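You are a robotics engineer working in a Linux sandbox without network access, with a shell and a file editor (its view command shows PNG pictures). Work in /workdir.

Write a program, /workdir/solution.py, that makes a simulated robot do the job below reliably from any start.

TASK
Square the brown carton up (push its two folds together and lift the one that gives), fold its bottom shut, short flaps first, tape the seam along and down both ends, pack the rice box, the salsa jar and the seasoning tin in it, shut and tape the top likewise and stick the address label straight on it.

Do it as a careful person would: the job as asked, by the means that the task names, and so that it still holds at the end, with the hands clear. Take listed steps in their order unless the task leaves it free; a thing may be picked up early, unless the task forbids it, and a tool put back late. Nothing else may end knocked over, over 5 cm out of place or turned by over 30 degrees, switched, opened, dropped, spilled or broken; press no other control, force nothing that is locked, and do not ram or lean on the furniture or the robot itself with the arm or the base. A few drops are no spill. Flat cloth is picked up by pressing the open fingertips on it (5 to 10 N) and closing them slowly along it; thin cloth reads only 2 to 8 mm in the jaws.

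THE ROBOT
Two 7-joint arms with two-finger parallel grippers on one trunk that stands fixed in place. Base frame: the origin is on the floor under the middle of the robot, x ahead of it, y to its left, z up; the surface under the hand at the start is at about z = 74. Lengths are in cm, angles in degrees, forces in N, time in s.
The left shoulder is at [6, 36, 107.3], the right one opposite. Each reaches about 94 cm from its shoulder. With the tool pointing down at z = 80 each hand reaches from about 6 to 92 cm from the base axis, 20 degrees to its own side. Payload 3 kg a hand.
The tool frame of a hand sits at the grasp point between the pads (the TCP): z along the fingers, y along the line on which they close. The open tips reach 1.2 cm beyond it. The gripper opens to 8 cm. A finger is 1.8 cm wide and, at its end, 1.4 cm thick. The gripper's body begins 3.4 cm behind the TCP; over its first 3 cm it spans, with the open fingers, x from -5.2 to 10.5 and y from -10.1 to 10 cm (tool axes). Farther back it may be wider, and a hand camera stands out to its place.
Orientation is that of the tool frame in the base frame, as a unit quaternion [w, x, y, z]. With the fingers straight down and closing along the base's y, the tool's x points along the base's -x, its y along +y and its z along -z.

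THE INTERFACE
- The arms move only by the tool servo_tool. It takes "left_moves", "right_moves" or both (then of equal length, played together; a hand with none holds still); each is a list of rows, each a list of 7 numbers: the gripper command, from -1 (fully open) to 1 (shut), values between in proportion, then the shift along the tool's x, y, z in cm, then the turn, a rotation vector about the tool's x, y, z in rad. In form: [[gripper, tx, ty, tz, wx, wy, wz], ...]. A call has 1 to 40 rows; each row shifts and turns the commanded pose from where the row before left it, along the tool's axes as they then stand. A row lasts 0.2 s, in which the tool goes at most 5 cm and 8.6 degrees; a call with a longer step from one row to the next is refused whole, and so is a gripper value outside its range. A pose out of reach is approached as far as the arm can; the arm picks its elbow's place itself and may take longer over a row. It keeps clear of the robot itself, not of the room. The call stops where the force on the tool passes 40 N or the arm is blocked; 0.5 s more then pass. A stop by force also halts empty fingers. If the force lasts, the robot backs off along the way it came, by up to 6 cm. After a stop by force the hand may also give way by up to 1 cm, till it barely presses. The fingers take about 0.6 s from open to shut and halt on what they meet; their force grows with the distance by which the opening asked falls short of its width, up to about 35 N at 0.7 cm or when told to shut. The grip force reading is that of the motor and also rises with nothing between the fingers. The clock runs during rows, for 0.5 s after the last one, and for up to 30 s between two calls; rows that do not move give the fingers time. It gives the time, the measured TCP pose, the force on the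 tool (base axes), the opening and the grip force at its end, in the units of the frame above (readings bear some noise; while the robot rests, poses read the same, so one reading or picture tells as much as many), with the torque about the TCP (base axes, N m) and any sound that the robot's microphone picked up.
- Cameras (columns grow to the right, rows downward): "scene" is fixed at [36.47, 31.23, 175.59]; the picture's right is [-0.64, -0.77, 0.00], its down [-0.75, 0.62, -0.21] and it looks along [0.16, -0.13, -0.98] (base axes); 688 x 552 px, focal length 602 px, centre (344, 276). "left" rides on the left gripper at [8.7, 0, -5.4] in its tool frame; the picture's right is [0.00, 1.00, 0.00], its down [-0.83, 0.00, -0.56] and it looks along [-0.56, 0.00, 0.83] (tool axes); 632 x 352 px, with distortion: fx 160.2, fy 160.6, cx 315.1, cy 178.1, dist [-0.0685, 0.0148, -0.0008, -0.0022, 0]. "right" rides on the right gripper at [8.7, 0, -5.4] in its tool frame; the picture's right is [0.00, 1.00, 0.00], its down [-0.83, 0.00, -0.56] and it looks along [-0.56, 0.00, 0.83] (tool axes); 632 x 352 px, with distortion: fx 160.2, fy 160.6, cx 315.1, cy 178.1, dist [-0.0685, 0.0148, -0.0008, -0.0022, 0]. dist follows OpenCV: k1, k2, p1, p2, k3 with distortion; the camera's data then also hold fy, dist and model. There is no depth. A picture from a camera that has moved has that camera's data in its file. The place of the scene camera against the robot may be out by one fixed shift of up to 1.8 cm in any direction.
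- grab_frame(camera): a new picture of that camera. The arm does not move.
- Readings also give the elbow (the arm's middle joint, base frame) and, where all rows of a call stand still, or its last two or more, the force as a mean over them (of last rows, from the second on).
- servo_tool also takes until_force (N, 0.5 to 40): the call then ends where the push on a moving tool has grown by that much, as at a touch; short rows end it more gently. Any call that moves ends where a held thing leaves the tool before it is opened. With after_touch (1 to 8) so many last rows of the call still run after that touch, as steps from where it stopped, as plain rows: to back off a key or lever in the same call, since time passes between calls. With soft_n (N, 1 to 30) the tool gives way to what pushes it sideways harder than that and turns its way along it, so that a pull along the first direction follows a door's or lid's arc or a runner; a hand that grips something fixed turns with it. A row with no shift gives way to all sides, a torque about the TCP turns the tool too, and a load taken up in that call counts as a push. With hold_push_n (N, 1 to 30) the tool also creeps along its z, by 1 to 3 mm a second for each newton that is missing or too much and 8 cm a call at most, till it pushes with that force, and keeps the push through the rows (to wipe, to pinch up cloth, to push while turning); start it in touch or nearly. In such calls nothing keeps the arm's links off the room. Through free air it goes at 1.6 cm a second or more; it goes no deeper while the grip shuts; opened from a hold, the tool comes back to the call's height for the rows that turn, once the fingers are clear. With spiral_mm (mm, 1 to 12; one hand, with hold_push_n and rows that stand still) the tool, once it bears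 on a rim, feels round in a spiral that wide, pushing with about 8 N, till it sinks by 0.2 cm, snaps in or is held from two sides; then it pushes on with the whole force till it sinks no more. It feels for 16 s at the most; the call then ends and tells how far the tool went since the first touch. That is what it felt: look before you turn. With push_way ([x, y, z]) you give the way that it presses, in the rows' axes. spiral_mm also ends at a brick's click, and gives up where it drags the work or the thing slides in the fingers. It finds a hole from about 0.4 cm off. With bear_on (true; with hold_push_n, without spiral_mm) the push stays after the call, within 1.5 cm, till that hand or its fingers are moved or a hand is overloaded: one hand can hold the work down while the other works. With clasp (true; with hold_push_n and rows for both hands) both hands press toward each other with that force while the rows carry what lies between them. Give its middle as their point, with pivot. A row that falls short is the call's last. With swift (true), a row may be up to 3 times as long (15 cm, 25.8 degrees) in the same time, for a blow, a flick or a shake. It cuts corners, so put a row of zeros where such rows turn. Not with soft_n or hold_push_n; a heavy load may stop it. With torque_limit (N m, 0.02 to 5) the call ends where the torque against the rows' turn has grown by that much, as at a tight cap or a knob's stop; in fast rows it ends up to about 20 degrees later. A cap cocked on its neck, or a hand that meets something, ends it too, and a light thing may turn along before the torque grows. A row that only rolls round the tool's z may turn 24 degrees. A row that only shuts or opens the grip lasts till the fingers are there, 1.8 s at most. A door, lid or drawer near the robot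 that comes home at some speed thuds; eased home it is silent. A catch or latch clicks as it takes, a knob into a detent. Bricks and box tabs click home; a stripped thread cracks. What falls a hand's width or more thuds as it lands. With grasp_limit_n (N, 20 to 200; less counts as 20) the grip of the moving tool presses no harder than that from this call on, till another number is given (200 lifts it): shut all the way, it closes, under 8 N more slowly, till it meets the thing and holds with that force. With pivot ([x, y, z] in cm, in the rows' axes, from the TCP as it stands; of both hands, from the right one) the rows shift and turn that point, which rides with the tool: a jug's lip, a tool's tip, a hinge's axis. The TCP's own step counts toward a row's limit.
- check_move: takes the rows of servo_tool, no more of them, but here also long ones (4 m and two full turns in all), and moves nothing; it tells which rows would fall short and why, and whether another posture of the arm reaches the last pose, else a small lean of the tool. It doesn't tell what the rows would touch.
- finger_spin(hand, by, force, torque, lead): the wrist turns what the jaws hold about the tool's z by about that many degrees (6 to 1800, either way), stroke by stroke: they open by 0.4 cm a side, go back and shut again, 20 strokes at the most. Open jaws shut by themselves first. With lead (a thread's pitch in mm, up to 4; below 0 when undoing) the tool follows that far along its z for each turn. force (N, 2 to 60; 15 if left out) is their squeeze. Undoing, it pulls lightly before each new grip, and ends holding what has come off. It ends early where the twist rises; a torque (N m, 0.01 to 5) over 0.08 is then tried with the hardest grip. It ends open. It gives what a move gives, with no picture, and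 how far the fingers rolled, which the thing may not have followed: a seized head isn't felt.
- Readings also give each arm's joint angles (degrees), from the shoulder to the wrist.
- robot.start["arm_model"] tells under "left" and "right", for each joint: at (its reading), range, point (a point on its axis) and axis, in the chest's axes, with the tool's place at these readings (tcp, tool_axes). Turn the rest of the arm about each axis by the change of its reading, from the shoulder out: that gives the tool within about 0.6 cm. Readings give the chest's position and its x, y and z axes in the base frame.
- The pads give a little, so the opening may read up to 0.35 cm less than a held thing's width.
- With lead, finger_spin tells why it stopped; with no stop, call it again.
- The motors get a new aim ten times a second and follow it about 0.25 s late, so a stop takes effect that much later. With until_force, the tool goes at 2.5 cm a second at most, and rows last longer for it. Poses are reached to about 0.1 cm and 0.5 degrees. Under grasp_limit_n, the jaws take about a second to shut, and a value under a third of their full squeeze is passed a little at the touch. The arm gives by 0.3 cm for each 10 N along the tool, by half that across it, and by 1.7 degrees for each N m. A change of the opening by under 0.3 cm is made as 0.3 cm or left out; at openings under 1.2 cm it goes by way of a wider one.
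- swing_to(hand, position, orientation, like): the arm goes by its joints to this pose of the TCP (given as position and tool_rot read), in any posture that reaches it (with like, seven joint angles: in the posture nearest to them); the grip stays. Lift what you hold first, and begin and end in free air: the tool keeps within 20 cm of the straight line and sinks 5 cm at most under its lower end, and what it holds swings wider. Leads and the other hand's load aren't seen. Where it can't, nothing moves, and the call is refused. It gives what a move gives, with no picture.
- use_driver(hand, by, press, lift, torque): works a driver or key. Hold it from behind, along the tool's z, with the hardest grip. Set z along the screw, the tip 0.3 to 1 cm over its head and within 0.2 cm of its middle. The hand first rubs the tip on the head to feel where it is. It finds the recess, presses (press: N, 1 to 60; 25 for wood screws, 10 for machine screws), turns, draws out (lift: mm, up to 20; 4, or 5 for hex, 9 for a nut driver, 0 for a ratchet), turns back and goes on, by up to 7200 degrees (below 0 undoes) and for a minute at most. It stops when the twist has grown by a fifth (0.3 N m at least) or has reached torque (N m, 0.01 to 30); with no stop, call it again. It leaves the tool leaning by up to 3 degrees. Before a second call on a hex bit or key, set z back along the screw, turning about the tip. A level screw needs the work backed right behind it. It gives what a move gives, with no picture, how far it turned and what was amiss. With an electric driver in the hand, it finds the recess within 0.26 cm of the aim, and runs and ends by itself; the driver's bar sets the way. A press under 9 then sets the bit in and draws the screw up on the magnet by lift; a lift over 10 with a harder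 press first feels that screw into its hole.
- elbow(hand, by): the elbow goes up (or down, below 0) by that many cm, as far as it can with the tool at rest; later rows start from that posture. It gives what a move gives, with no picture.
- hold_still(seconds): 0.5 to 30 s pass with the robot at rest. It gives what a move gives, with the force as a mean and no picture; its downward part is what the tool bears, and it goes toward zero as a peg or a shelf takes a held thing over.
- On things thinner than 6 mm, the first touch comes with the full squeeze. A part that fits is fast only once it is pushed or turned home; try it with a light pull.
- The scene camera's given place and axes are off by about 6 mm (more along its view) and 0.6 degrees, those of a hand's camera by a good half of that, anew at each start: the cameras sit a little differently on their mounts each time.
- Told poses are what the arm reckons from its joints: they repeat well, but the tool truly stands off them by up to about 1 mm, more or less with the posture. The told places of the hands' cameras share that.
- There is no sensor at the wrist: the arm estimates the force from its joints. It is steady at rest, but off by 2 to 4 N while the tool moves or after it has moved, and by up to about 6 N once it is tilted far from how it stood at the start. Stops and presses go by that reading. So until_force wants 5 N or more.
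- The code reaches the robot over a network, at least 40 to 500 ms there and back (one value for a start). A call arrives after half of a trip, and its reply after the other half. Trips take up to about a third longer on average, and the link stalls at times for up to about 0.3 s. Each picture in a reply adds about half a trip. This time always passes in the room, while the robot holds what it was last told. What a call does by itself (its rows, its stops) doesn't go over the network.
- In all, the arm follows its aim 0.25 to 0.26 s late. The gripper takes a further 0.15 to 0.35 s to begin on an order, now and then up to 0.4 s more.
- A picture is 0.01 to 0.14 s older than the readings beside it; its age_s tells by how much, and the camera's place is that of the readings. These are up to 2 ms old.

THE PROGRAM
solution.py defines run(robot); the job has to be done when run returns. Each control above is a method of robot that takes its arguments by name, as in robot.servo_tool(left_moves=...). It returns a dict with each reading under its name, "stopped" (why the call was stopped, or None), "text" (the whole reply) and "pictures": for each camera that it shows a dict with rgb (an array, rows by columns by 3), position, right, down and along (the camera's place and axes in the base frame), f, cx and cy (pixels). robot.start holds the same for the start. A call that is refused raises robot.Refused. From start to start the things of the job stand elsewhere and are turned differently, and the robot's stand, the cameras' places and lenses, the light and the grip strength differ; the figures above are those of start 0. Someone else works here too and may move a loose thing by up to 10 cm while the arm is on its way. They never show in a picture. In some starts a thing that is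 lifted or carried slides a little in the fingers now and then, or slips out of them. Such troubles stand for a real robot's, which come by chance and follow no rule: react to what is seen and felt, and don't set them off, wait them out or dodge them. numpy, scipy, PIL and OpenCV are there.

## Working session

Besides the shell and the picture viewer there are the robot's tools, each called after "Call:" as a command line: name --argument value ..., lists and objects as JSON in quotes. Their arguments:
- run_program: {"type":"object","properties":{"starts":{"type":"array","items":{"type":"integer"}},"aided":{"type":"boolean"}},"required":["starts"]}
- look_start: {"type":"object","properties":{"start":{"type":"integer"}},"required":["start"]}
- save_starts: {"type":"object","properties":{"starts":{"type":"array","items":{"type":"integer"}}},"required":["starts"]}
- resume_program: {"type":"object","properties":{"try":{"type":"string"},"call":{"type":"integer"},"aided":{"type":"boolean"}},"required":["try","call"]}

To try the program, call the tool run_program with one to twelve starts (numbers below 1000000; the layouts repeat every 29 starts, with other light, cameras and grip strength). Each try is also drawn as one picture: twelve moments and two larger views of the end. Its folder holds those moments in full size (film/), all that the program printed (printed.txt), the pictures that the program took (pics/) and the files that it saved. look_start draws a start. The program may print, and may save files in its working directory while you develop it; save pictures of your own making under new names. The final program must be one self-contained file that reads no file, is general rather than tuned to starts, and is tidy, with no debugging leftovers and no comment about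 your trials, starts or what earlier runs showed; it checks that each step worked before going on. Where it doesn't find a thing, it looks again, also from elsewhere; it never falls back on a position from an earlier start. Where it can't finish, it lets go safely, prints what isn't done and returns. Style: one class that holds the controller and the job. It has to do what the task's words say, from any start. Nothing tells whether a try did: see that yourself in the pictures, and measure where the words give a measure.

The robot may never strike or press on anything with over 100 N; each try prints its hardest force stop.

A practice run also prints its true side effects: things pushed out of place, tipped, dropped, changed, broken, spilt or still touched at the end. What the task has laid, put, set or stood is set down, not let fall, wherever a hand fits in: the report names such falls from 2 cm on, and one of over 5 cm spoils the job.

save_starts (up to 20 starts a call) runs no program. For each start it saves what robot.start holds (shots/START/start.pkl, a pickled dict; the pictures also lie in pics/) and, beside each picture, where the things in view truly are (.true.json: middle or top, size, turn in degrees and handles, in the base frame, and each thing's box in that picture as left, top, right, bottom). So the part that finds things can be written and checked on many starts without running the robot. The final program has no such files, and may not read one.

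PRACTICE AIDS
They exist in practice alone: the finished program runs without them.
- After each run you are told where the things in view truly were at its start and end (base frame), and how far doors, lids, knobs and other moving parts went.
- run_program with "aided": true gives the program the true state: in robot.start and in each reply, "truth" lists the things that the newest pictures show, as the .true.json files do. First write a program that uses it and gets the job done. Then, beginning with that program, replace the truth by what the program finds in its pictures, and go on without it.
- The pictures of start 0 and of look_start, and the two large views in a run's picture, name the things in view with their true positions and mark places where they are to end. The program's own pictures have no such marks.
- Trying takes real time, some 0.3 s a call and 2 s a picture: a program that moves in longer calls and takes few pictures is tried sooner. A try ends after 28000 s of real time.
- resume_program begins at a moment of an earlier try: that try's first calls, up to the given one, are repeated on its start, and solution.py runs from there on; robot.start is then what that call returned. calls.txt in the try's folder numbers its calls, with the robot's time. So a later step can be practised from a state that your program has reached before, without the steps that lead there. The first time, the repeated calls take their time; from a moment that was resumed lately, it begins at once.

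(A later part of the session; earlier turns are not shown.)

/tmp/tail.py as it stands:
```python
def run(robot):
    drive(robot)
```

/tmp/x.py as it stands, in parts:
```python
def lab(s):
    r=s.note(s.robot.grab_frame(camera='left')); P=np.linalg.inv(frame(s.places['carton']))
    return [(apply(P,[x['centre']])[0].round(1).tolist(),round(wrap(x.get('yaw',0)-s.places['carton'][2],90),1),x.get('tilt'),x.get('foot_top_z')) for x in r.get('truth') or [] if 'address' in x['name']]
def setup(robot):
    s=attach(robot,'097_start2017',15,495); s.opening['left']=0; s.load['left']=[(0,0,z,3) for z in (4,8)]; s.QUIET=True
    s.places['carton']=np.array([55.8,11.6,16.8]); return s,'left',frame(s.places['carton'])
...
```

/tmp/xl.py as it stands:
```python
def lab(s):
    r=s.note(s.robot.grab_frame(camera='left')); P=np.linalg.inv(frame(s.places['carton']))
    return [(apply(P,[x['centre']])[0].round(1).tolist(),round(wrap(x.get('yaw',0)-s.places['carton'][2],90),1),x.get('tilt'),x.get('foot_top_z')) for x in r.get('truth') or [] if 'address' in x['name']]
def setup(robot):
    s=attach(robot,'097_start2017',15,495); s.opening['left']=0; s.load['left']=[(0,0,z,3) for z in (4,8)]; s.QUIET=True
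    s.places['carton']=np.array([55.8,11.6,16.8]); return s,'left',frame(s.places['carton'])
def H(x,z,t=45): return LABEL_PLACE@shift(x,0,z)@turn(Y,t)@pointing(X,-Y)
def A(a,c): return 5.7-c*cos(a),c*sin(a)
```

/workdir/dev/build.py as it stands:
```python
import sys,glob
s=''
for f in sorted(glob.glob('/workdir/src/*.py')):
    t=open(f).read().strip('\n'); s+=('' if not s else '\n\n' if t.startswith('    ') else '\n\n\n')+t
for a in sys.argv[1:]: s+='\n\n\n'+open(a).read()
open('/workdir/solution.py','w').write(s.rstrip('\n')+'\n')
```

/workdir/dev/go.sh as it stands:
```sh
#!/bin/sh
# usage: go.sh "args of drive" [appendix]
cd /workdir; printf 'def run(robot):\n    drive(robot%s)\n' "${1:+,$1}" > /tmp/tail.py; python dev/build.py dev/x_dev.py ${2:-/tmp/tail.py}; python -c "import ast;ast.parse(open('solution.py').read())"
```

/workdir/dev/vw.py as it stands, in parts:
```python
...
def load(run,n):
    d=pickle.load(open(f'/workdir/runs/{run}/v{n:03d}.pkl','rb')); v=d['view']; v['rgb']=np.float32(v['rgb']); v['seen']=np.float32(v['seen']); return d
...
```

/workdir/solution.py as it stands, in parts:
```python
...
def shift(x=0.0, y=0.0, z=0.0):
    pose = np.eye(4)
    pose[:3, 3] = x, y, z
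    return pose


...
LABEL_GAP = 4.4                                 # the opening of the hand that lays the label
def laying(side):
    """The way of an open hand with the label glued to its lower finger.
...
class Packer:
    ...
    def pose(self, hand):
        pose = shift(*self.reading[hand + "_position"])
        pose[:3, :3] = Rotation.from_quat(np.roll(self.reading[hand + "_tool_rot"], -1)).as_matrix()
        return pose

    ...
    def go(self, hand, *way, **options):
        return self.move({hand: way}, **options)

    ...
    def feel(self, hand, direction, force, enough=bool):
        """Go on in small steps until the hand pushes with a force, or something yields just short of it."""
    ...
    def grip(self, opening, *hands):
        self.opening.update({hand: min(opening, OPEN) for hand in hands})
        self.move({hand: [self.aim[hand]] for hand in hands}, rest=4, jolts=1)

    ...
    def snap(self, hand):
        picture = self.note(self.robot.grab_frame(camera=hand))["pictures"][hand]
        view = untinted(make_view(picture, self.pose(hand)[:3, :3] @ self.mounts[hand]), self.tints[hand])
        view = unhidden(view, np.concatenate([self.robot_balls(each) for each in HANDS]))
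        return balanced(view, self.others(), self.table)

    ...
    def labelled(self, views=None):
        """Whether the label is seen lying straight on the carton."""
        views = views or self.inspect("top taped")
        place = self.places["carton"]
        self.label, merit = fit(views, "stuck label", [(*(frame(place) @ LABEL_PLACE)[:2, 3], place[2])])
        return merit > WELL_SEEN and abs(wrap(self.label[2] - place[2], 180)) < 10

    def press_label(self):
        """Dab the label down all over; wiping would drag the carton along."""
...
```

```bash
cd /workdir && cp solution.py /tmp/solution_final_v2.py && cat /tmp/xl.py > /tmp/x.py && cat >> /tmp/x.py <<'EOF'
def run(robot):
    s,hand,P=setup(robot)
    s.QUIET=False
    s.peeler=('left',-1)
    way=P@laying(-1)
    print('before',lab(s), s.pose('left')[:3,3], way[0][:3,3])
    s.go(hand, way[0], rest=3)
    s.grip(LABEL_GAP, hand)
    s.go(hand, *way[1:-2], step=0.4, rest=1)
    print('rolled',lab(s))
    s.feel(hand, -Z, 7)
    s.load[hand] = ()
    s.go(hand, *way[-3:], step=0.4)
    s.go(hand, shift(z=6) @ way[-1], rest=1)
    print('laid',lab(s))
    print(s.labelled([s.snap(hand)]))
    print(s.labelled())
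    s.press_label()
    print(s.labelled(), lab(s))
EOF
dev/go.sh "" /tmp/x.py; grep -n "LABEL_PLACE =" -B2 -A3 src/*.py; cat runs/102_start2017/printed.txt | tail -30
```

```text
src/b_ways.py-289-
src/b_ways.py-290-
src/b_ways.py:291:LABEL_PLACE = shift(0, 4.0, UPRIGHT + SKIN)     # the middle of the left top flap
src/b_ways.py-292-LABEL_GAP = 4.4                                 # the opening of the hand that lays the label
src/b_ways.py-293-
src/b_ways.py-294-
a1 ([2.1, 4.2, 18.3], np.float64(0.2), 55, [87.8, 96.9])
a2 ([1.4, 4.3, 13.3], np.float64(0.2), 30, [84.4, 90.2])
a3 ([3.2, 4.1, 12.5], np.float64(-0.8), 19, [84.5, 88.6])
[508 t904]      felt 1.2 [1.5, 0.1, 0.2, 2.5, 6.1] 10.9 w 4.3
a4 ([2.6, 4.2, 10.5], np.float64(-0.8), 0, [84.5, 84.5])
[510 t907]      mv l [53.8 15.2 87.3] F[ 2.3  2.9 -0.1] w4.39
a5 ([2.6, 4.2, 10.5], np.float64(-0.8), 0, [84.5, 84.5])
[512 t908]      mv l [52.7 14.9 87.2] F[ 1.1  0.6 -0.7] w4.39
a6 ([2.6, 4.2, 10.5], np.float64(-0.8), 0, [84.5, 84.5])
[514 t911]      mv l [50.6 14.3 87.2] F[ 1.2  2.8 -2.1] w4.39
a7 ([2.6, 4.2, 10.5], np.float64(-0.8), 0, [84.5, 84.5])
[516 t915]      mv l [50.7 14.3 93.3] F[-1.1  3.6 -1.9] w4.39
a8 ([2.6, 4.2, 10.5], np.float64(-0.8), 0, [84.5, 84.5])
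```

Call:
resume_program --try "097_start2017" --call 495 --aided true

```text
start 2017: the program ran to its end; ended at 1010 s after 96 calls; force stops 0; side effects: none; picture: runs/103_start2017/film.png
truly, at the start (base frame, cm): brown carton middle [47.7, 20.5, 74.2], turned -71.0 degrees; rice box middle [40.8, 40.0, 77.6], turned 87.0 degrees; brown carton inside top [43.4, 19.0, 82.3], turned -71.0 degrees; salsa jar middle [34.3, -12.3, 77.5], turned -68.0 degrees; seasoning tin middle [51.5, 47.2, 77.7], turned 13.0 degrees; address label middle [49.2, 59.9, 81.5], turned -87.0 degrees; label feeder middle [51.8, 60.0, 77.7], turned -87.0 degrees; brown carton back top flap middle [61.5, 8.3, 75.1], turned to 0.0 degrees (shut 90.0, open 0.0); brown carton back wall middle [52.8, 5.3, 75.1], turned to 178.0 degrees (shut 90.0, open 0.0); brown carton left wall middle [46.5, 23.8, 74.8], turned to 2.0 degrees (shut 90.0, open 0.0); brown carton left top flap middle [54.8, 26.6, 74.8], turned to 0.0 degrees (shut 90.0, open 0.0); brown carton left bottom flap middle [38.2, 21.0, 74.8], turned to 0.0 degrees (shut 90.0, open 0.0); brown carton back bottom flap middle [44.2, 2.4, 75.1], turned to 0.0 degrees (shut 90.0, open 0.0); red tape gun middle [58.2, -17.8, 76.9], turned 32.0 degrees; brown carton front top flap middle [56.3, 23.4, 74.2], turned to 0.0 degrees (shut 90.0, open 0.0); brown carton front bottom flap middle [39.0, 17.5, 74.2], turned to 0.0 degrees (shut 90.0, open 0.0)
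truly, at the end (base frame, cm): brown carton middle [53.0, 19.3, 79.2], turned 18.0 degrees; seasoning tin middle [44.0, 45.9, 75.7], turned -97.0 degrees; address label middle [54.9, 15.8, 84.5], turned -73.0 degrees; brown carton front top flap middle [54.2, 15.4, 84.3], turned to 90.1 degrees (shut 90.0, open 0.0); brown carton back top flap middle [57.3, 7.8, 84.3], turned to 89.8 degrees (shut 90.0, open 0.0); brown carton left top flap middle [48.5, 9.4, 83.9], turned to 89.8 degrees (shut 90.0, open 0.0); brown carton right top flap middle [63.1, 13.8, 83.9], turned to 89.8 degrees (shut 90.0, open 0.0); brown carton back wall middle [58.6, 3.9, 79.2], turned to 92.3 degrees (shut 90.0, open 0.0); red tape gun middle [58.4, -17.6, 76.9], turned 33.0 degrees; brown carton left wall middle [44.6, 8.0, 79.2], turned to 87.7 degrees (shut 90.0, open 0.0); brown carton right wall middle [66.9, 15.2, 79.2], turned to 87.7 degrees (shut 90.0, open 0.0); label feeder middle [51.8, 60.0, 77.7], turned -87.0 degrees
truly, parts that move: brown carton back top flap turns from 90 (shut) to 0 (open) degrees: 0 at the start, 0 to 90.1 on the way, 89.8 at the end; brown carton back wall turns from 90 (shut) to 0 (open) degrees: 178 at the start, 92.3 to 178 on the way, 92.3 at the end; brown carton left wall turns from 90 (shut) to 0 (open) degrees: 2 at the start, 2 to 87.7 on the way, 87.7 at the end; brown carton left top flap turns from 90 (shut) to 0 (open) degrees: 0 at the start, 0 to 89.9 on the way, 89.8 at the end; brown carton left bottom flap turns from 90 (shut) to 0 (open) degrees: 0 at the start, 0 to 0 on the way, 0 at the end; brown carton back bottom flap turns from 90 (shut) to 0 (open) degrees: 0 at the start, 0 to 0 on the way, 0 at the end; brown carton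 front top flap turns from 90 (shut) to 0 (open) degrees: 0 at the start, 0 to 90.2 on the way, 90.1 at the end; brown carton front bottom flap turns from 90 (shut) to 0 (open) degrees: 0 at the start, 0 to 0 on the way, 0 at the end
497 t886]      mv l [55.2 15.7 98. ] F[1.9 1.9 1.2] w0.04
[498 t888]      mv l [55.2 15.7 98. ] F[1.9 1.9 1.2] w4.39
[499 t896]      mv l [52.5 14.9 87.3] F[0.1 2.1 0.7] w4.39
rolled [([0.4, 4.3, 10.5], np.float64(0.2), 0, [84.5, 84.5])]
[506 t902]      felt 1.2 [0.0, -1.2, -0.3, 0.6, 4.4] 9.8 w 4.3
[508 t910]      mv l [49.4 13.8 99.8] F[ 0.3  1.2 -2. ] w4.39
laid [([0.4, 4.3, 10.5], np.float64(0.2), 0, [84.5, 84.5])]
[510 t910]   stuck label [54.9 15.8 17.2] 0.77 ([54.9, 15.8, 84.5], -73.0, 0, [84.5, 84.5]) [54.2, 15.4, 84.3]
True
[514 t919]      swing left [-28. -14.  31. 123.   8.  80.   5.] off 1.0
[518 t922]   see top taped [55.8 11.4 18.5] 0.65 moved [ 0.  -0.2  1.7] [53.0, 19.3, 79.2] yaw 18.0 tilt 90 baT90 baW92 frT90 leT90 leW88 riT90 riW88
[518 t922]   stuck label [55.  15.7 16.8] 0.78 ([54.9, 15.8, 84.5], -73.0, 0, [84.5, 84.5]) [54.2, 15.4, 84.3]
True
[523 t932]      mv l [59.4 17.1 86.8] F[-1.   2.5 -2.4] w0.0
[524 t933]      mv l [59.4 17.1 86.8] F[-1.1  2.7 -2.5] w0.0
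[525 t934]      mv l [59.4 17.1 86.2] F[-1.4  3.1 -1.6] w0.0
[529 t939]      felt 0.8 [0.5, 1.1, 4.9] 9.6 w 0.0
[531 t941]      mv l [57.2 16.4 86.1] F[0.6 2.5 0.5] w0.0
[535 t945]      felt 0.8 [0.1, 0.6, 4.9] 9.4 w 0.0
[537 t948]      mv l [54.9 15.7 86.2] F[-0.8  1.1 -0.2] w0.0
[541 t952]      felt 0.8 [0.5, 1.6, 5.8] 10.7 w 0.0
[543 t955]      mv l [52.8 15.1 86.2] F[0.6 2.  0.8] w0.0
[547 t959]      felt 0.8 [0.0, 1.2, 5.3] 10.3 w 0.0
[549 t962]      mv l [50.6 14.4 86.1] F[-0.3  2.7  0.1] w0.0
[553 t966]      felt 0.8 [-0.3, 1.3, 5.1] 10.7 w 0.0
[555 t969]      mv l [50.5 14.4 86.7] F[-0.8  2.  -2.2] w4.0
[556 t970]      mv l [50.5 14.4 86.2] F[-0.4  2.   0. ] w4.0
[560 t974]      felt 0.8 [-0.3, 0.7, 4.7] 10.1 w 4.01
[562 t977]      mv l [52.7 15.1 86.2] F[0.4 0.8 0.5] w4.0
[566 t981]      felt 0.8 [0.3, 1.5, 5.5] 10.4 w 4.01
[568 t984]      mv l [55.  15.7 86.2] F[0.4 1.4 1.2] w4.0
[572 t988]      felt 0.8 [-0.6, 1.1, 4.9] 9.8 w 4.01
[574 t990]      mv l [57.2 16.4 86.2] F[-0.9  1.5  0.7] w4.0
[578 t994]      felt 0.8 [-0.7, 1.1, 4.3] 9.3 w 4.0
[580 t997]      mv l [59.4 17.1 86.1] F[-0.6  2.7 -0.3] w4.0
[584 t1001]      felt 0.8 [0.6, 1.3, 5.2] 9.7 w 4.01
[590 t1008]   see top taped [55.8 11.4 18.5] 0.66 moved [0. 0. 0.] [53.0, 19.3, 79.2] yaw 18.0 tilt 90 baT90 baW92 frT90 leT90 leW88 riT90 riW88
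[590 t1008]   stuck label [55.  15.7 16.8] 0.78 ([54.9, 15.8, 84.5], -73.0, 0, [84.5, 84.5]) [54.2, 15.4, 84.3]
True [([0.5, 4.5, 10.5], np.float64(-1.5), 0, [84.5, 84.5])]
```

```bash
cd /workdir && python dev/build.py && for s in 2013 2014 2016 2019 2022; do echo == $s; cat runs/097_start$s/printed.txt; done; grep -n -E "TROUBLE|NOT DONE|>>.*force|STEP" runs/097_start2013/log.txt | cut -c1-220 | head -50
```

```text
== 2013
all done
1@72:notdone | 6@225:check the right hand fell short | 6@225:the right hand fell short
== 2014
all done
13@386:stopped in row 4 (right hand): the held thing left the tool;
== 2016
all done
4@170:the right hand fell short | 4@195:notdone | 4@218:it found no way there; nothing moved | 4@244:notdone
== 2019
all done
== 2022
all done
4@146:notdone | 4@224:notdone
1:[0 t0] STEP 0 find the things
4:[13 t9] STEP 1 square the carton up
25:[45 t84]    >> stopped in row 13 (right hand): the force on the tool passed its limit at 40 N (the readings are from after th
34:[61 t111]    >> stopped in row 6 (right hand): the force on the tool passed its limit at 40 N (the readings are from after the
43:[72 t150] NOT DONE
59:[95 t203] STEP 2 stand it on its top
71:[110 t237] STEP 3 fold its bottom
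82:[126 t269] STEP 4 tape its bottom
133:[212 t406] STEP 5 put the tape gun back
134:[212 t406] STEP 6 turn it on its side
146:[225 t442] TROUBLE RuntimeError('the right hand fell short') ['check', 'became', 'inspect', 'inspect', 'look', 'enter', 'rise', 'move', 'move']
152:[234 t452] STEP 7 turn it upright
165:[250 t488] STEP 8 spread its top flaps
175:[267 t522] STEP 9 pack the rice
192:[298 t564] STEP 10 pack the jar
209:[327 t605] STEP 11 pack the tin
226:[356 t643] STEP 12 fold its top
238:[373 t680] STEP 13 tape its top
290:[458 t817] STEP 14 put the tape gun back
291:[458 t817] STEP 15 lay the label on it
308:[490 t868] STEP 16 press the label down
```

```bash
cd /workdir && cat src/b_ways.py | sed -n 1,290p
```

```text
# The hands' ways in the carton's frame: x runs along the seam, away from the robot, and z up from the table.
# A script is a list of moves; each is the length of its steps and a list of (left, right) poses, in which
# None holds a hand still.


def touching(point, orientation, part=(0, 0, TIP)):
    """The pose in which a part of the tool, given in its own axes, is at a point."""
    return shift(*point) @ orientation @ shift(*np.negative(part))


def opposite(pose):
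    return pose, turn(Z, 180) @ pose


def only(hand, poses):
    return [(pose, None) if hand == "left" else (None, pose) for pose in poses]


def raised(pair, height):
    return [shift(z=height) @ pose for pose in pair]


def either_way(script):
    """A script, and its image in a mirror along the seam, in which the hands exchange their parts."""
    mirror = np.diag([1.0, -1.0, 1.0, 1.0])
    image = [(step, [[None if pose is None else mirror @ pose @ mirror for pose in pair[::-1]] for pair in pairs])
             for step, pairs in script]
    return script, image


def ways_of(script, pose=shift(z=TABLE)):
    return {hand: [pose @ each for each in itertools.accumulate(way, lambda a, b: a if b is None else b)]
            for hand, way in zip(HANDS, zip(*(pair for _, pairs in script for pair in pairs)))}


Task = collections.namedtuple("Task", "script wrists balls without")
Held = collections.namedtuple("Held", "hand name place grasp width")


def task_of(script, without=(), load=()):
    """A script with its wrists' places, the room that it takes, and the things that are then out of its way."""
    ways = stretch(ways_of(script, np.eye(4)), 2, 10)
    wrists = {hand: way[:, :3, 3] - 27 * way[:, :3, 2] for hand, way in ways.items()}
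    balls = np.r_[hand_balls(ways["left"]).reshape(-1, 4), hand_balls(ways["right"], OPEN, load).reshape(-1, 4)]
    return Task(script, wrists, balls[np.unique(np.round(balls), axis=0, return_index=True)[1]], without)


def carrying_task(kind, state, start, *how):
    """The task of carrying the carton by a script of some kind; lying flat, it may nudge things."""
    task = task_of(kind(start, *how))
    carried = np.array(ways_of(task.script[2:-2], np.eye(4))["left"])
    body = lattice(*bounds(state)) - (0, 0, 0, 1.5 * (state == "flat"))
    room = placed(carried @ np.linalg.inv(carried[0]) @ frame(start, 0), body)
    return task._replace(balls=np.r_[task.balls, room.reshape(-1, 4)])


def stages(place, tasks, carrying):
    """Each task with the pose of its frame."""
    yield from ((frame(place), task) for task in tasks)
    if carrying:
        yield shift(z=TABLE), carrying()


def sliding(start, end, bearing, offset, delay):
    """Clasp the flat carton by two edges, the left hand at a bearing, and slide it; it turns after a delay."""
    half, lean, squeeze = (19.5, 15, 0.55) if bearing == 90 else (13.1, 0, 0.3)
    cameras = (-X, X) if bearing == 90 else (-X * cos(bearing),) * 2

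    def ends(share, gap, height):
        shares = np.clip(np.array([share, share, share - delay]) / (1 - delay), 0, 1)
        return [frame(start + shares * (end - start), height) @ turn(Z, bearing)
                @ touching((side * (half + gap + lean / 100), offset, 0.15),
                           turn(Y, -side * lean) @ pointing(-Z, camera), (-0.9 * side * camera[0], 0, TIP))
                for side, camera in zip((1, -1), cameras)]

    return [(3, [ends(0, 1, 12), ends(0, 1, 2)]), (1, [ends(0, 1, 0)]), (0.4, [ends(0, -squeeze, 0)]),
            (1.5, [ends(share, -squeeze, 0) for share in np.linspace(0, 1, 21)]),
            (0.6, [ends(1, 1, 0)]), (3, [ends(1, 1, 12)])]


def squaring(lean):
    """Push the folds together and lift the right one; bend the walls past square, so that they spring back to it."""
    def folds(opened, push=0.0, tipped=None, right_tilt=None):
        if tipped is None:
            tipped = np.interp(opened, (10, 30, 50, 90, 130, 160), (0, 6, 20, 37, 55, 68))
        lifted = opened - tipped
        left_tilt = 45 if right_tilt else np.interp(lifted, (10, 24, 30, 80), (-lean, 0, 0, 45))
        corner = np.array([0, 8 if right_tilt else np.interp(opened, (50, 125), (-3.5, 8)), 0.35])
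        right_tilt = right_tilt or np.interp(lifted, (3, 12), (-lean, 0)) + np.interp(tipped, (20, 70), (0, 45))
        out = np.interp(opened, (2, 60), (0, 0.3)) - push
        return (touching(corner + (0, 23 * cos(tipped) + out, 23 * sin(tipped)), turn(X, -left_tilt) @ pointing(-Z, Y),
                         (-0.9, 0, np.interp(tipped, (0, 10), (1.0, 0.4)))),
                touching(corner + (0, -16 * cos(lifted) - out, 16 * sin(lifted)),
                         turn(X, right_tilt) @ pointing(-Z, -Y), (-0.9, 0, 0.45)))

    opening = [folds(angle, np.interp(angle, (6, 12, 20, 30, 50), (1.05, 0.7, 0.4, 0.25, 0)))
               for angle in (4, 6, 9, 12, 16, *range(20, 131, 5), 133)]
    back = [folds(angle, 0, np.interp(angle, (95, 133), (60, 56.3)), 45) for angle in range(125, 99, -5)]
    back += [folds(angle, 0, tipped, tilt)
             for angle, tipped, tilt in ((97, 65, 42), (95, 72, 38), (93, 80, 35), (92, 86, 34))]
    left, right = back[-1]
    return [(3, [raised(folds(2, -1), 12), raised(folds(2, -1), 2)]), (1, [folds(2, -1)]), (0.5, [folds(2, 1.05)]),
            (1, opening[:12]), (1, opening[12:]), (1, opening[-1:] * 38), (1, back),
            (0.5, [(shift(y=6) @ left, shift(y=-2) @ right)]),
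            (3, [(shift(0, 9, 3) @ left, shift(0, -3, 14) @ right)])]


SQUARED = np.array([0, 3.0, -2])       # the place of the squared carton in the frame of the flat one


def turning(start, end, quarter, lift=1.5):
    """Clasp the long walls and roll the carton on by a quarter turn: 1 upturns it, 2 and 3 set it upright."""
    (along, up), hands_roll, squeeze = {1: ((-6, -2), -90, 0.5), 2: ((5.5, -1.5), -20, 0.5),
                                        3: ((5.5, WALL / 2 + 3), -90, 1.1)}[quarter]
    rise = 1.3 if quarter == 1 else 0       # rising as they close, the hands let a leaning carton square itself
    corners = box(both_ways(LONG + 0.2), (0,), (-13.1 if quarter == 1 else -WALL / 2 - 0.25, 13.1))

    def clasp(share, gap, height=0):
        roll = turn(Y, 90 * (quarter + share))
        body = frame(start + share * (end - start), height - apply(roll, corners)[:, 2].min())
        return [body @ shift(*apply(roll, [(along, side * (WIDE + SKIN + gap + TIP), up)])[0])
                @ turn(Y, hands_roll + 90 * share) @ pointing(-side * Y, Z) for side in (1, -1)]

    return [(3, [clasp(0, 5, 8), clasp(0, 4)]), (1, [clasp(0, 1.8, -rise)]), (0.3, [clasp(0, -squeeze)]),
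            (1, [clasp(0, -squeeze, lift)]), (2, [clasp(share, -squeeze, lift) for share in np.linspace(0, 1, 13)]),
            (0.7, [clasp(1, -squeeze)]), (1, [clasp(1, 1), clasp(1, 3.5)]), (3, [clasp(1, 5, 8)])]


def shoving(start, end, hinge):
    """Clasp the long walls of the standing carton, and slide it."""
    def walls(share, gap, height=0):
        return [frame(start + share * (end - start), height) @ pose for pose in opposite(
            touching((0, WIDE + SKIN + gap, hinge - 2.5), turn(X, -75) @ pointing(-Z, -Y), (0.9, 0, TIP)))]

    return [(3, [walls(0, 5, 14), walls(0, 4)]), (1, [walls(0, 1.8)]), (0.3, [walls(0, -0.5)]),
            (1, [walls(share, -0.5) for share in np.linspace(0, 1, 7)]), (1, [walls(1, 3.5)]), (3, [walls(1, 5, 14)])]


def short_flaps(hinge, inward, up, aside=0, yaw=0):
    """The inner fingers at the short flaps, so far inward of their hinges and above them."""
    far, near = (touching((LONG - inward, aside, hinge - 0.35 + up),
                          turn(Y, lean) @ turn(Z, yaw) @ turn(X, -10) @ pointing(-Z, Y), (0, -5.4, TIP))
                 for lean in (np.interp(inward, (-1, 3), (-18, 0)), 0))
    return far, turn(Z, 180) @ near


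def long_flaps(hinge, inward, up, lean=20):
    return opposite(touching((0, WIDE - inward, hinge + up), turn(X, -lean) @ pointing(-Z, Y), (-0.9, 0, TIP)))


def round_the_corners(hinge):
    return opposite(shift(11, 13, hinge + 11) @ turn(X, -15) @ pointing(-Z, Y))


def folding_bottom():
    """Fold the short flaps far in, so that they spring back level, and then the long ones."""
    def short(*points):
        return [short_flaps(UPTURNED, *point, yaw=-10) for point in points]

    def long(*points):
        return [long_flaps(UPTURNED, *point, 25) for point in points]

    return [(3, short((-2, 11), (-1.5, 7))), (1.5, short((0, 7), (1.2, 6.6), (2.6, 5.2), (3.6, 3), (3.8, 0))),
            (1.5, short((3.8, -2), (3.3, -3.4), (2.6, -3.5))), (2.5, short((3.6, -3.2), (3.8, 0), (3, 4), (0, 10))),
            (3, [round_the_corners(UPTURNED), *long((-4, 11), (-1.5, 4.6))]),
            (0.8, long(*((radius * sin(angle), radius * cos(angle))
                         for radius, angle in np.linspace((4.6, 0), (5, 88), 9)))),
            (3, long((4, 4), (-1, 9), (-8, 12)))]


def spreading():
    """Bend the top flaps outward, to make room for the hands."""
    return [(3, [short_flaps(UPRIGHT, 2.8, up) for up in (12, 6.2)]),
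            (1.5, [short_flaps(UPRIGHT, 1.4 - 6.3 * sin(a), 6.3 * cos(a) + 0.2 * sin(a))
                   for a in np.linspace(0, 85, 7)]),
            (2.5, [short_flaps(UPRIGHT, -2, 6), short_flaps(UPRIGHT, -1, 12)]),
            (3, [round_the_corners(UPRIGHT), long_flaps(UPRIGHT, 3.6, 12), long_flaps(UPRIGHT, 3.6, 6)]),
            (1.5, [long_flaps(UPRIGHT, 1.9 - 6 * sin(a), 6 * cos(a) + 0.6) for a in np.linspace(0, 45, 5)]),
            (3, [long_flaps(UPRIGHT, 2, 8), long_flaps(UPRIGHT, 0, 14)])]


def folding_top():
    """Fold the short flaps; the left hand holds both down while the right hand shuts its long flap on them."""
    def short(*points):
        return [(short_flaps(UPRIGHT, inward + 9.4, *rest)[0], short_flaps(UPRIGHT, inward, *rest)[1])
                for inward, *rest in points]

    def long(hand, *points):
        return only(hand, [long_flaps(UPRIGHT, *point)[HANDS.index(hand)] for point in points])

    def one(hand, *points):
        return only(hand, [pair[HANDS.index(hand)] for pair in short(*points)])

    arc = (-2.5, 6.6), (0, 7), (1.2, 6.6), (2.6, 5.7), (3.4, 4.5), (4, 2.5), (4.2, 0.3)
    return [(3, short((-7.5, 11), (-7, 4.8))),
            (1.5, short((-5, 5), (-2.5, 6.3), (0, 6.8, 0.5), (1.2, 6.6, 1.5), (2.6, 5.7, 2.7), (4, 4, 3.5),
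                        (5, 2.4, 4.5), (5.2, 0.6, 4.5))),
            (1.5, one("right", (5.2, -0.2, 4.5)) + one("left", (7.65, 0.6, 4.5), (7.65, 0.1, 4.5))),
            (3, one("right", (4, 3, 4.5), (2, 11, 4.5)) + only("right", round_the_corners(UPRIGHT)[1:])
             + long("right", (-5.5, 11), (-4.3, 6.3))),
            (1.5, long("right", *arc)),
            (3, one("left", (7.65, 11, 4.5)) + long("left", (-5.5, 11), (-4.3, 6.3))), (1.5, long("left", *arc)),
            (3, [long_flaps(UPRIGHT, *point) for point in ((4, 4), (-1, 9), (-8, 14))])]


# The hand on the gun's handle, in the gun's frame. It leans so that the camera keeps the gun from drooping.
GUN_GRIP = shift(-4, -1.7, 2.6) @ turn(Y, -15) @ pointing(-Z, -X)
ROLLER = shift(14.2, -5.15, 3.35)
GUN_BALLS = placed(np.linalg.inv(GUN_GRIP), np.array(
    [(x, -1.7, 2.9, 1.6) for x in (-14, -11, -8)]
    + [(x, y, z, 1.2) for z in (1.2, 4.6) for x, y in (
        (14.2, -5.15), (12, -2.5), (10, 0), *((3.6 + 4.1 * cos(a), 0.9 + 4.1 * sin(a)) for a in range(0, 360, 45)))]))


def rolling(hinge, along, up, tilt):
    """The right hand, with the gun's roller at a point and its handle raised by the tilt."""
    return shift(along, 0, hinge + up) @ turn(Y, tilt) @ turn(X, 90) @ np.linalg.inv(ROLLER) @ GUN_GRIP


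def pressing(hinge, along, up, tilt):
    """The left hand, with one finger on each long flap."""
    return touching((along, 0, hinge + up), turn(Y, -tilt) @ pointing(-Z, -X), (0.9 * np.sign(tilt), 0, TIP))


def taping(hinge):
    """Roll the tape up the far wall, along the seam and down the near wall, and draw the gun off to cut it.

    Each part but the first begins where the roller is felt to bear on a face.
    """
    def gun(*points):
        return only("right", [rolling(hinge, *point) for point in points])

    def holder(*points):
        return only("left", [pressing(hinge, *point) for point in points])

    steadying = touching((7, 4.5, hinge), turn(X, -30) @ pointing(-Z, -X), (0, 5.4, TIP))
    aside = only("left", [shift(y=6) @ pressing(hinge, -9, 5, 20), shift(-8, 16, 8) @ steadying])
    return ([(3, [(shift(y=6) @ pressing(hinge, -8, 12, 40), shift(y=-8) @ rolling(hinge, 10, 11, 62)),
                  (pressing(hinge, -8, 9, 40), rolling(hinge, 15, 8, 72))] + holder((-8, 7, 40))),
             (1.5, holder((-8, 1, 40))), (0.4, holder((-8, -0.35, 40))), (3, gun((15, -5, 79), (13.8, -5, 82)))],
            [(0.7, gun((12.4, -5, 82), (12.1, -4.6, 82), (11.7, -0.6, 82))),
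             (0.5, gun((12.9, 0.6, 82), (12.6, 1.6, 82), (11.6, 2, 82), (10.3, 2, 82)))],
            [(1, gun((10.3, 1, 82), (-2, 1, 90))), (3, holder((-8, 3, 40)) + aside),
             (1, gun((-3.5, 1, 75), (-5, 0.95, 60), (-6, 0.8, 45), (-7, 0.7, 36))),
             (3, only("left", [shift(0, 10, 10) @ steadying, shift(0, 2, 8) @ steadying, shift(z=1.5) @ steadying])),
             (0.3, only("left", [shift(z=-0.6) @ steadying])), (1, gun((-11.3, 0.7, 36))),
             (0.5, gun((-12.6, 1.1, 33), (-13.8, 0.5, 28), (-13.8, -1.2, 17)))],
            [(0.7, gun((-12.4, -1.2, 17), (-12.4, -0.6, 17), (-12.1, -4.6, 17))),
             (1, gun((-14.5, -4.6, 36), (-18, -5.5, 54), (-23.5, -6, 70))),
             (3, [(shift(0, 8, 14) @ steadying, rolling(hinge, -23.5, 4, 70)),
                  (shift(0, 12, 14) @ steadying, shift(y=-8) @ rolling(hinge, -4, 13, 62))])])


FLOOR = 0.65        # the height of the carton's floor
SLOTS = {"rice": (4.6, 2.7), "jar": (-4.7, -3.2), "tin": (-4.7, 3.2)}       # where the TCP lets each go


def grasps(name, leans=(0,)):
    """The ways to hold a thing from above: (cost, the hand's pose in the thing's frame, the width held)."""
    if name == "gun":
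        return [(0, GUN_GRIP, 2.2)]
    length, width, height = np.ptp(bounds(name), axis=0)
    options = {"rice": [(off / 3, yaw, off, width) for yaw in (0, 180) for off in (1.2, 2.4)],
               "tin": [(0, yaw, 0, width) for yaw in (0, 180)] + [(1.5, yaw, 0, length) for yaw in (90, 270)],
               "jar": [(0, yaw, 0, width) for yaw in range(0, 360, 30)]}
    options = options.get(name, [(0, yaw, 1.8 if length > 8 else -0.6, width) for yaw in (0, 180)])
    height -= 2.2 if name == "jar lying" else 0.6
    return [(cost + abs(lean) / 10, turn(Z, yaw) @ shift(off, 0, height) @ turn(Y, lean) @ pointing(-Z, -X), held)
            for cost, yaw, off, held in options for lean in leans]


def stowing(name, grasp, width):
    """The hand's pose when a thing, leaning inward, touches the carton's floor, or the hand fits no deeper."""
    x, y = SLOTS[name]
    out = np.sign(x)
    return (shift(x - out * width / 2, y, FLOOR) @ turn(Y, -8 * out) @ shift(out * width / 2, 0, max(grasp[2, 3], 6.3))
            @ pointing(-Z, -np.sign(y) * Y))


def peeling(tilt, side):
    """The hand's way in the label's frame: up to its overhang, round that, up with it as it shuts, and away."""
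    def hand(back, down=0):
        return shift(-2, 0, 7.5) @ turn(Y, tilt) @ shift(-3 - back, 0, -down) @ pointing(X, side * Y)

    return [hand(5, 1.05), hand(0, 1.05),
            *(shift(x, 0, z) @ hand(0) for x, z in ((0, 0), (0.3, 2), (1.3, 4), (2.7, 6.3), (4.5, 9), (4.5, 13)))]
```

```bash
cd /workdir && sed -n 1,60p runs/097_start2013/log.txt | cut -c1-230; sed -n 134,152p runs/097_start2013/log.txt | cut -c1-230
```

```text
[0 t0] STEP 0 find the things
[9 t7]   see flat [64.4 23.5 96.4] 0.89 moved [ 0.1 -0.2 -0.5] 
[13 t9] {'carton': array([64.4, 23.5, 96.4]), 'leaflet': array([98.3,  7.4,  0. ]), 'gun': array([ 68.4, -14.6,   6.1]), 'label': array([75.7, 44.9,  8.8]), 'rice': array([ 62.3,  49.7, 100.3]), 'jar': array([44.9, -1.6,  0. ]), '
[13 t9] STEP 1 square the carton up
[13 t9]   chose [np.float64(1.6226300708466), array([56., 18.,  6.]), (0, 7, 0)] 14s
[13 t9]   chose ['right', array([-1. ,  0. ,  0. ,  0. ,  0. ,  6.4]), np.float64(5.4), np.float64(7.800000000000001)] 0s
[13 t9]   chose [ 46. -12.   0.] 0s
[13 t9]   chose ['right', array([-1. ,  0. ,  0. ,  0. ,  0. ,  6.4]), np.float64(5.4), np.float64(7.800000000000001)] 0s
[18 t42]      mv r [44.9 -1.6 88.2] F[0.4 1.7 1. ] w8.0
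[19 t42]   see jar [44.9 -1.5  0. ] 0.70 moved [-0.1  0.1  0. ] err None None
[20 t44]      mv r [44.9 -1.4 83.2] F[0.2 1.1 2.4] w8.0
[21 t44]   see jar [44.9 -1.4  0. ] 0.74 moved [0. 0. 0.] err None None
[22 t46]      mv r [44.8 -1.4 80.4] F[0.5 0.1 1.4] w8.0
[23 t48]      mv r [44.8 -1.5 80.4] F[0.8 1.1 0.2] w5.21
[24 t49]      mv r [44.9 -1.5 82.3] F[-1.6  0.3 -3.3] w5.21
[29 t55]      holding jar True 5.21 grip 33.5
[30 t57]      mv r [ 46.  -11.9  82.8] F[ 0.  -0.6  0.9] w5.21
[31 t60]      mv r [ 46.1 -11.9  80.4] F[-0.8  1.1 -1. ] w5.21
[33 t63]      mv r [ 46.  -12.   80.5] F[1.2 0.6 0.5] w7.81
[37 t70]      swing left [ -0. -10.  -1. 123.   0.  67.  95.] off 2.0
[40 t77]      mv l [55.8 37.6 77.3] F[ 2.3  1.6 -0.3] w8.0 r [59.1  7.8 77.3] F[-1.2 -0.2  1. ] w7.81
[42 t77]   see flat [64.6 24.  98.7] 0.53 moved [0.1 0.4 2.4] 
[43 t79]      mv l [55.8 37.6 75.3] F[ 1.5  0.6 -0.9] w8.0 r [59.   7.8 75.4] F[-0.7 -0.2  1.2] w7.81
[44 t81]      mv l [56.  36.7 75.4] F[-0.1  8.3 -1.8] w8.0 r [59.   8.8 75.4] F[-0.2 -7.4  2.9] w7.81
[45 t84]    >> stopped in row 13 (right hand): the force on the tool passed its limit at 40 N (the readings are from after th
[46 t90]      mv l [69.1 26.4 75.5] F[ 8.5  2.7 -1.3] w8.0 r [41.2 23.6 75.3] F[-6.7 -2.4  1.1] w7.81
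[47 t91]      mv l [70.1 26.5 75.3] F[-0.1  0.2 -0.1] w8.0 r [40.3 23.4 75.4] F[1.6 0.4 1.7] w7.81
[48 t93]      mv l [70.1 26.5 87.4] F[-1.2  1.9 -1.2] w8.0 r [40.3 23.4 87.4] F[ 0.9  0.6 -1. ] w7.81
[53 t97]   see flat [56.  17.8  6.4] 0.91 moved [ 0.  -0.2  0.4] 
[56 t106]      mv l [53.6 38.8 77.5] F[ 1.2  0.8 -0.6] w4.0 r [58.4 -3.4 77.5] F[0.9 0.5 1.5] w4.0
[58 t106]   see flat [55.9 18.2  4.8] 0.26 moved [-0.1  0.4 -1.6] 
[59 t107]      mv l [53.5 38.8 75.5] F[ 1.4  0.6 -0.7] w4.0 r [58.4 -3.4 75.4] F[-0.4  0.6 -0.2] w4.0
[60 t109]      mv l [53.6 37.7 75.5] F[-0.2 24.3  1.8] w4.0 r [58.5 -2.4 75.4] F[  2.2 -21.7   2.9] w4.02
[61 t111]    >> stopped in row 6 (right hand): the force on the tool passed its limit at 40 N (the readings are from after the
[62 t117]      mv l [53.8 36.9 82.6] F[-0.9 -0.6 -0.9] w4.0 r [58.1 -0.7 82.8] F[ 0.3  0.5 -0.4] w4.0
[63 t124]      mv l [53.6 39.6 93.2] F[-2.6  0.2  0.1] w4.0 r [55.7 20.6 89.9] F[-1.3  0.8  2. ] w4.0
[64 t133]      mv
[65 t139]      mv l [54.8 28.5 97. ] F[-2.1  0.5 -0.8] w4.0 r [57.1  8.7 76.6] F[-3.7  2.1 15.5] w4.04
[66 t142]      mv l [54.1 34.4 97. ] F[-2.4  1.3 -0.1] w4.0 r [57.3  7.  76.6] F[-0.1  6.6 15.4] w4.0
[67 t144]      mv l [ 53.8  37.5 100. ] F[-0.9  0.4 -3.3] w4.0 r [57.4  5.5 89.9] F[-1.   0.8  1.1] w4.0
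[72 t150]   see flat [56.3 15.2  6.1] 0.91 moved [ 0.3 -2.5 -0.3] 
[72 t150]   merits tall=0.09 flat=0.91
[72 t150] NOT DONE
[72 t150]   chose [0.0, array([56.3, 15.2,  6.1]), None] 0s
[76 t152]   see flat [56.3 15.2  6.1] 0.91 moved [0. 0. 0.] 
[77 t156]      swing left [-24. -15.  22. 126.   6.  68. -89.] off 1.0
[80 t163]      mv l [54.  36.5 77.3] F[ 1.3 -0.9  0.2] w4.0 r [58.5 -6.  77.3] F[0.1 0.1 1.1] w4.0
[82 t163]   see flat [56.6 15.8  7.7] 0.37 moved [0.3 0.6 1.5] 
[83 t165]      mv l [54.  36.5 75.3] F[ 0.2  1.3 -1.8] w4.0 r [58.6 -6.  75.3] F[-0.1  0.5  2.7] w4.0
[84 t167]      mv l [54.1 35.4 75.4] F[-2.1 25.1  0.6] w4.0 r [58.6 -5.  75.3] F[  1.9 -22.2   5.4] w4.0
[85 t171]      mv l [54.2 34.5 82.6] F[ 0.4  3.9 -3.1] w4.0 r [58.4 -3.3 82.7] F[ 1.1 -3.3 -2.3] w4.0
[86 t178]      mv l [53.9 37.2 93.2] F[-2.8  3.3 -0.4] w4.0 r [56.  18.1 89.9] F[-0.9 -4.8  1.6] w4.0
[87 t187]      mv
[88 t193]      mv l [55.2 26.2 97.5] F[-3.   5.3 15.2] w4.0 r [57.6  5.7 76.1] F[-1.3 -9.5  4.3] w4.0
[89 t196]      mv l [54.5 31.9 97. ] F[-2.1 -0.3 -1.2] w4.0 r [57.5  4.1 75.8] F[-1.5  0.   0.9] w4.0
[90 t198]      mv l [ 54.1  34.9 100. ] F[-4.1  0.7 -2.4] w4.0 r [57.6  3.1 89.8] F[-2.5  0.5 -0.3] w4.0
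[95 t203]   see tall [56.2 18.2  2.4] 0.71 moved [-0.1  3.  -3.7] 
[95 t203]   merits tall=0.71 flat=0.26
[95 t203] STEP 2 stand it on its top
[95 t203]   chose [np.float64(0.3041535610815054), array([56., 14.,  6.]), (1,)] 5s
[212 t406] STEP 6 turn it on its side
[212 t406]   chose [np.float64(0.3691734685513399), array([58., 10.,  6.]), (2,)] 5s
[214 t417]      swing left [  9. -10. -26. 144.  81.  93.  25.] off 1.0
[217 t424]      mv l [49.5 26.5 88.6] F[-4.5 -2.9 -1.1] w8.0 r [53.2 -0.5 88.6] F[-1.4  1.6  1.5] w8.0
[218 t425]      mv l [49.8 24.4 88.6] F[-4.  -1.4 -0.4] w8.0 r [53.   1.7 88.6] F[-0.1  0.6  2. ] w8.0
[219 t428]      mv l [50.2 22.5 88.6] F[-4.3  9.6 -0.1] w8.0 r [52.7  3.6 88.6] F[-3.3 -7.8  4.4] w8.0
[220 t429]      mv l [50.2 22.5 90. ] F[-2.9  8.6 -1. ] w8.0 r [52.7  3.6 90. ] F[-3.3 -7.8  0.5] w8.0
[221 t435]      mv l [58.6 19.6 92.7] F[-6.7  7.3 -4.2] w8.0 r [60.6  0.5 92.8] F[-1.7 -6.3  4. ] w8.0
[222 t437]      mv l [58.7 19.5 91.5] F[-4.1  8.3  5. ] w7.93 r [60.6  0.4 91.6] F[-0.5 -9.4  9.8] w8.0
[223 t439]      mv l [58.2 23.1 91.3] F[-4.  -1.2 -0.5] w8.0 r [60.8 -3.  91.3] F[-2.5  3.7  1.9] w8.0
[224 t440]      mv l [58.  24.6 99.3] F[-5.  -0.5 -0.8] w8.0 r [60.9 -4.4 99.4] F[-2.1  0.3  1.8] w8.0
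[225 t442] CHECK ERROR RuntimeError('the right hand fell short')
[225 t442] TROUBLE RuntimeError('the right hand fell short') ['check', 'became', 'inspect', 'inspect', 'look', 'enter', 'rise', 'move', 'move']
 l [ 58 24.6 112 ] F[-3.6 -0.3 -2 ] q[ 8 4 -20 129 88 95 117.] | r [ 61 -4.5 110.1] F[-2 3.1 0.9] q[ 14 17 -3 114 94 86 119.] gap 27.0 34 37
[229 t448]      swing left [ 66. -14. -54. 113.  -8.  85.  20.] off 1.0
[230 t451]      swing right [ 79.  -4. -52. 107.   1.  84.  22.] off 3.0
[234 t452]   see on its side [58.3 10.   5.7] 0.87 moved [ 0.3 -0.  -0.3] 
[234 t452]   merits on its side=0.87 bottom taped=0.66
[234 t452] STEP 7 turn it upright
```

```bash
cd /workdir && W=200 dev/lg 097_start2016 4 | grep -v " mv " | head -90
```

```text
[123 t253] STEP 4 tape its bottom
[123 t253] chose [0, ([59.7, -24.3, 10.7]), None] 0s
[123 t253] chose ['right', ([-1. , 0. , -0.3, -4. , -1.7, 2.6]), 2.2, 4.6] 0s
[130 t269] swing right [64. 61. -130. 143. 57. 84. -77.] off 1.0
[134 t273] see gun [38.9 -63.6 -12.3] 0.78 moved [0.2 0. 0.] err None None
[136 t274] see gun [39.1 -63.6 -12.5] 0.51 moved [0.2 0. -0.2] err None None
[142 t290] swing right [112. -22. -118. 102. 56. 88. 40.] off 6.0
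[157 t311] felt 1.8 [-0.1, 2.3, 3.6, 4.3, 5.0, 5.0] 5.9 w 2.22
[158 t314] >> heard: rip, rip 
[163 t321] >> heard: rip 
[163 t321] felt 0.8 [-0.4, -0.3, 2.4] 7.1 w 2.19
[164 t324] >> heard: rip, rip 
[166 t333] >> heard: rip, rip 
[169 t341] >> heard: rip 
[170 t345] TROUBLE RuntimeError('the right hand fell short') ['tape', 'play', 'move', 'move']
 l [66.6 -22.5 95.8] F[4.2 -1.4 10] q[-116 -60 139 61 65 56 25.] | r [30.6 -29.2 102.4] F[-3.2 0.7 -1.9] q[119 26 -152 169 65 111 -43.] gap 11.4 29 45
[174 t350] >> heard: snap 
[175 t351] holding gun True 2.19 grip 29.6
[178 t356] holding gun True 2.19 grip 29.7
[189 t370] see bottom taped [59.5 -23.8 11.6] 0.84 moved [-0.2 0.5 1.] 
[189 t370] merits bottom taped=0.84 bottom folded=0.80
[189 t370] tape? [-10.5 18.3] True
[195 t380] tape? [-11.8 16.3] False
[195 t380] NOT DONE
[195 t380] chose [0, ([59.5, -23.8, 11.6]), None] 0s
[195 t380] chose ['right', ([-1. , 0. , -0.3, -4. , -1.7, 2.6]), 2.2, 4.6] 0s
[199 t386] swing right [64. 61. -130. 143. 57. 84. -77.] off 1.0
[203 t389] see gun [39.3 -63.6 -11.9] 0.79 moved [0.4 -0.1 0.] err None None
[205 t391] see gun [39.6 -63.6 -11.9] 0.52 moved [0.2 0. 0.] err None None
[212 t406] refused left [1. 10. 53. 101. -24. 89. 67.] [64. 13. -6. 101. -43. 58. 91.] 2 it found no way there; nothing moved
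[212 t406] refused left [1. 10. 53. 101. -24. 89. 67.] [80. 14. -24. 101. -38. 56. 88.] 2 it found no way there; nothing moved
[212 t406] refused left [1. 10. 53. 101. -24. 89. 67.] [64. 13. -6. 101. -43. 58. 91.] 2 it found no way there; nothing moved
[212 t406] refused left [1. 10. 53. 101. -24. 89. 67.] [80. 14. -24. 101. -38. 56. 88.] 2 it found no way there; nothing moved
[212 t406] refused left [1. 10. 53. 101. -24. 89. 67.] [88. 15. -34. 102. -36. 55. 87.] 2 it found no way there; nothing moved
[212 t406] refused left [1. 10. 53. 101. -24. 89. 67.] [90. 16. -36. 102. -35. 55. 86.] 2 it found no way there; nothing moved
[212 t406] refused left [1. 10. 53. 101. -24. 89. 67.] [40. 14. 21. 100. -50. 62. 94.] 2 it found no way there; nothing moved
[212 t406] refused left [1. 10. 53. 101. -24. 89. 67.] [104. 20. -52. 102. -27. 52. 82.] 2 it found no way there; nothing moved
[212 t406] refused left [1. 10. 53. 101. -24. 89. 67.] [37. 14. 24. 100. -51. 63. 94.] 2 it found no way there; nothing moved
[212 t406] refused left [1. 10. 53. 101. -24. 89. 67.] [88. 15. -34. 102. -36. 55. 87.] 2 it found no way there; nothing moved
[212 t406] refused left [1. 10. 53. 101. -24. 89. 67.] [64. 13. -6. 101. -43. 58. 91.] 2 it found no way there; nothing moved
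[212 t406] refused left [1. 10. 53. 101. -24. 89. 67.] [90. 16. -36. 102. -35. 55. 86.] 2 it found no way there; nothing moved
[217 t415] refused left [35. -23. 5. 134. -20. 70. 56.] [64. 13. -6. 101. -43. 58. 91.] 2 it found no way there; nothing moved
[217 t415] refused left [35. -23. 5. 134. -20. 70. 56.] [80. 14. -24. 101. -38. 56. 88.] 2 it found no way there; nothing moved
[217 t415] refused left [35. -23. 5. 134. -20. 70. 56.] [88. 15. -34. 102. -36. 55. 87.] 2 it found no way there; nothing moved
[217 t415] refused left [35. -23. 5. 134. -20. 70. 56.] [90. 16. -36. 102. -35. 55. 86.] 2 it found no way there; nothing moved
[217 t415] refused left [35. -23. 5. 134. -20. 70. 56.] [104. 20. -52. 102. -27. 52. 82.] 2 it found no way there; nothing moved
[218 t418] refused left [71. -4. -22. 116. -20. 68. 69.] [112. 24. -62. 103. -21. 50. 78.] 2 it found no way there; nothing moved
[218 t418] refused left [71. -4. -22. 116. -20. 68. 69.] [114. 26. -65. 103. -17. 49. 76.] 2 it found no way there; nothing moved
[218 t418] refused left [71. -4. -22. 116. -20. 68. 69.] [64. 13. -6. 101. -43. 58. 91.] 2 it found no way there; nothing moved
[218 t418] refused left [71. -4. -22. 116. -20. 68. 69.] [118. 29. -70. 103. -12. 49. 73.] 2 it found no way there; nothing moved
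[218 t418] refused left [71. -4. -22. 116. -20. 68. 69.] [80. 14. -24. 101. -38. 56. 88.] 2 it found no way there; nothing moved
[218 t418] refused left [71. -4. -22. 116. -20. 68. 69.] [40. 14. 21. 100. -50. 62. 94.] 2 it found no way there; nothing moved
[218 t418] refused left [71. -4. -22. 116. -20. 68. 69.] [88. 15. -34. 102. -36. 55. 87.] 2 it found no way there; nothing moved
[218 t418] TROUBLE RuntimeError('it found no way there; nothing moved') ['tape', 'enter', 'enter']
 l [45.5 -1.3 112.7] F[0.5 1.4 0] q[71 -4 -22 116 -20 68 69.] | r [36 -42.1 115] F[-0.9 0 -3.7] q[91 81 -137 143 45 108 -64.] gap 2.6 10 6
[220 t420] holding gun True 2.19 grip 29.1
[221 t422] swing right [64. 61. -130. 143. 57. 84. -77.] off 1.0
[224 t424] holding gun True 2.19 grip 29.6
[235 t438] see bottom taped [59.6 -23.8 11.6] 0.84 moved [0. -0.1 0.] 
[235 t438] merits bottom taped=0.84 bottom folded=0.80
[235 t438] tape? [-10.5 18.3] True
[240 t449] swing right [48. -33. -33. 138. -18. 71. -32.] off 2.0
[244 t451] tape? [-11.8 16.3] False
[244 t451] NOT DONE
[244 t451] chose [0, ([59.6, -23.8, 11.6]), None] 0s
[244 t451] chose ['right', ([-1. , 0. , -0.3, -4. , -1.7, 2.6]), 2.2, 4.6] 0s
[251 t462] swing right [64. 61. -130. 143. 57. 84. -78.] off 1.0
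[255 t465] see gun [39. -63.7 -12.1] 0.79 moved [0.3 0. -0.1] err None None
[257 t466] see gun [39. -63.6 -11.5] 0.52 moved [0. 0.1 0.6] err None None
[263 t481] swing right [106. -28. -108. 102. 50. 84. 42.] off 3.0
[275 t500] >> heard: rip 
[275 t500] felt 1.2 [0.3, 0.0, 0.9, 1.9, 3.1, 4.7] 4.7 w 2.21
[276 t503] >> heard: rip 
[282 t511] >> heard: rip 
[282 t511] felt 1.0 [-0.2, -0.6, 0.0, 0.9] 7.0 w 2.19
[283 t515] >> heard: rip, rip 
[284 t518] >> heard: rip 
[285 t524] >> heard: rip, rip 
[288 t531] >> heard: rip 
[295 t543] >> heard: rip 
[297 t545] felt 1.6 [1.4, 1.9, 0.1, 1.7, 4.1, 6.1] 7.4 w 2.19
[298 t547] >> heard: rip 
[299 t551] >> heard: snap 
[301 t558] swing right [64. 61. -130. 143. 57. 84. -76.] off 1.0
[304 t561] holding gun True 2.19 grip 30.0
[315 t575] see bottom taped [59.9 -23.8 14.1] 0.84 moved [0.3 0. 2.4] 
[315 t575] merits bottom taped=0.84 bottom folded=0.80
[315 t575] tape? [-10.5 18.3] True
[321 t583] tape? [-11.8 16.3] True
[328 t591] tape? [11.8 16.3] True
```

```bash
cd /workdir && dev/go.sh ""
```

```text
(no output)
```

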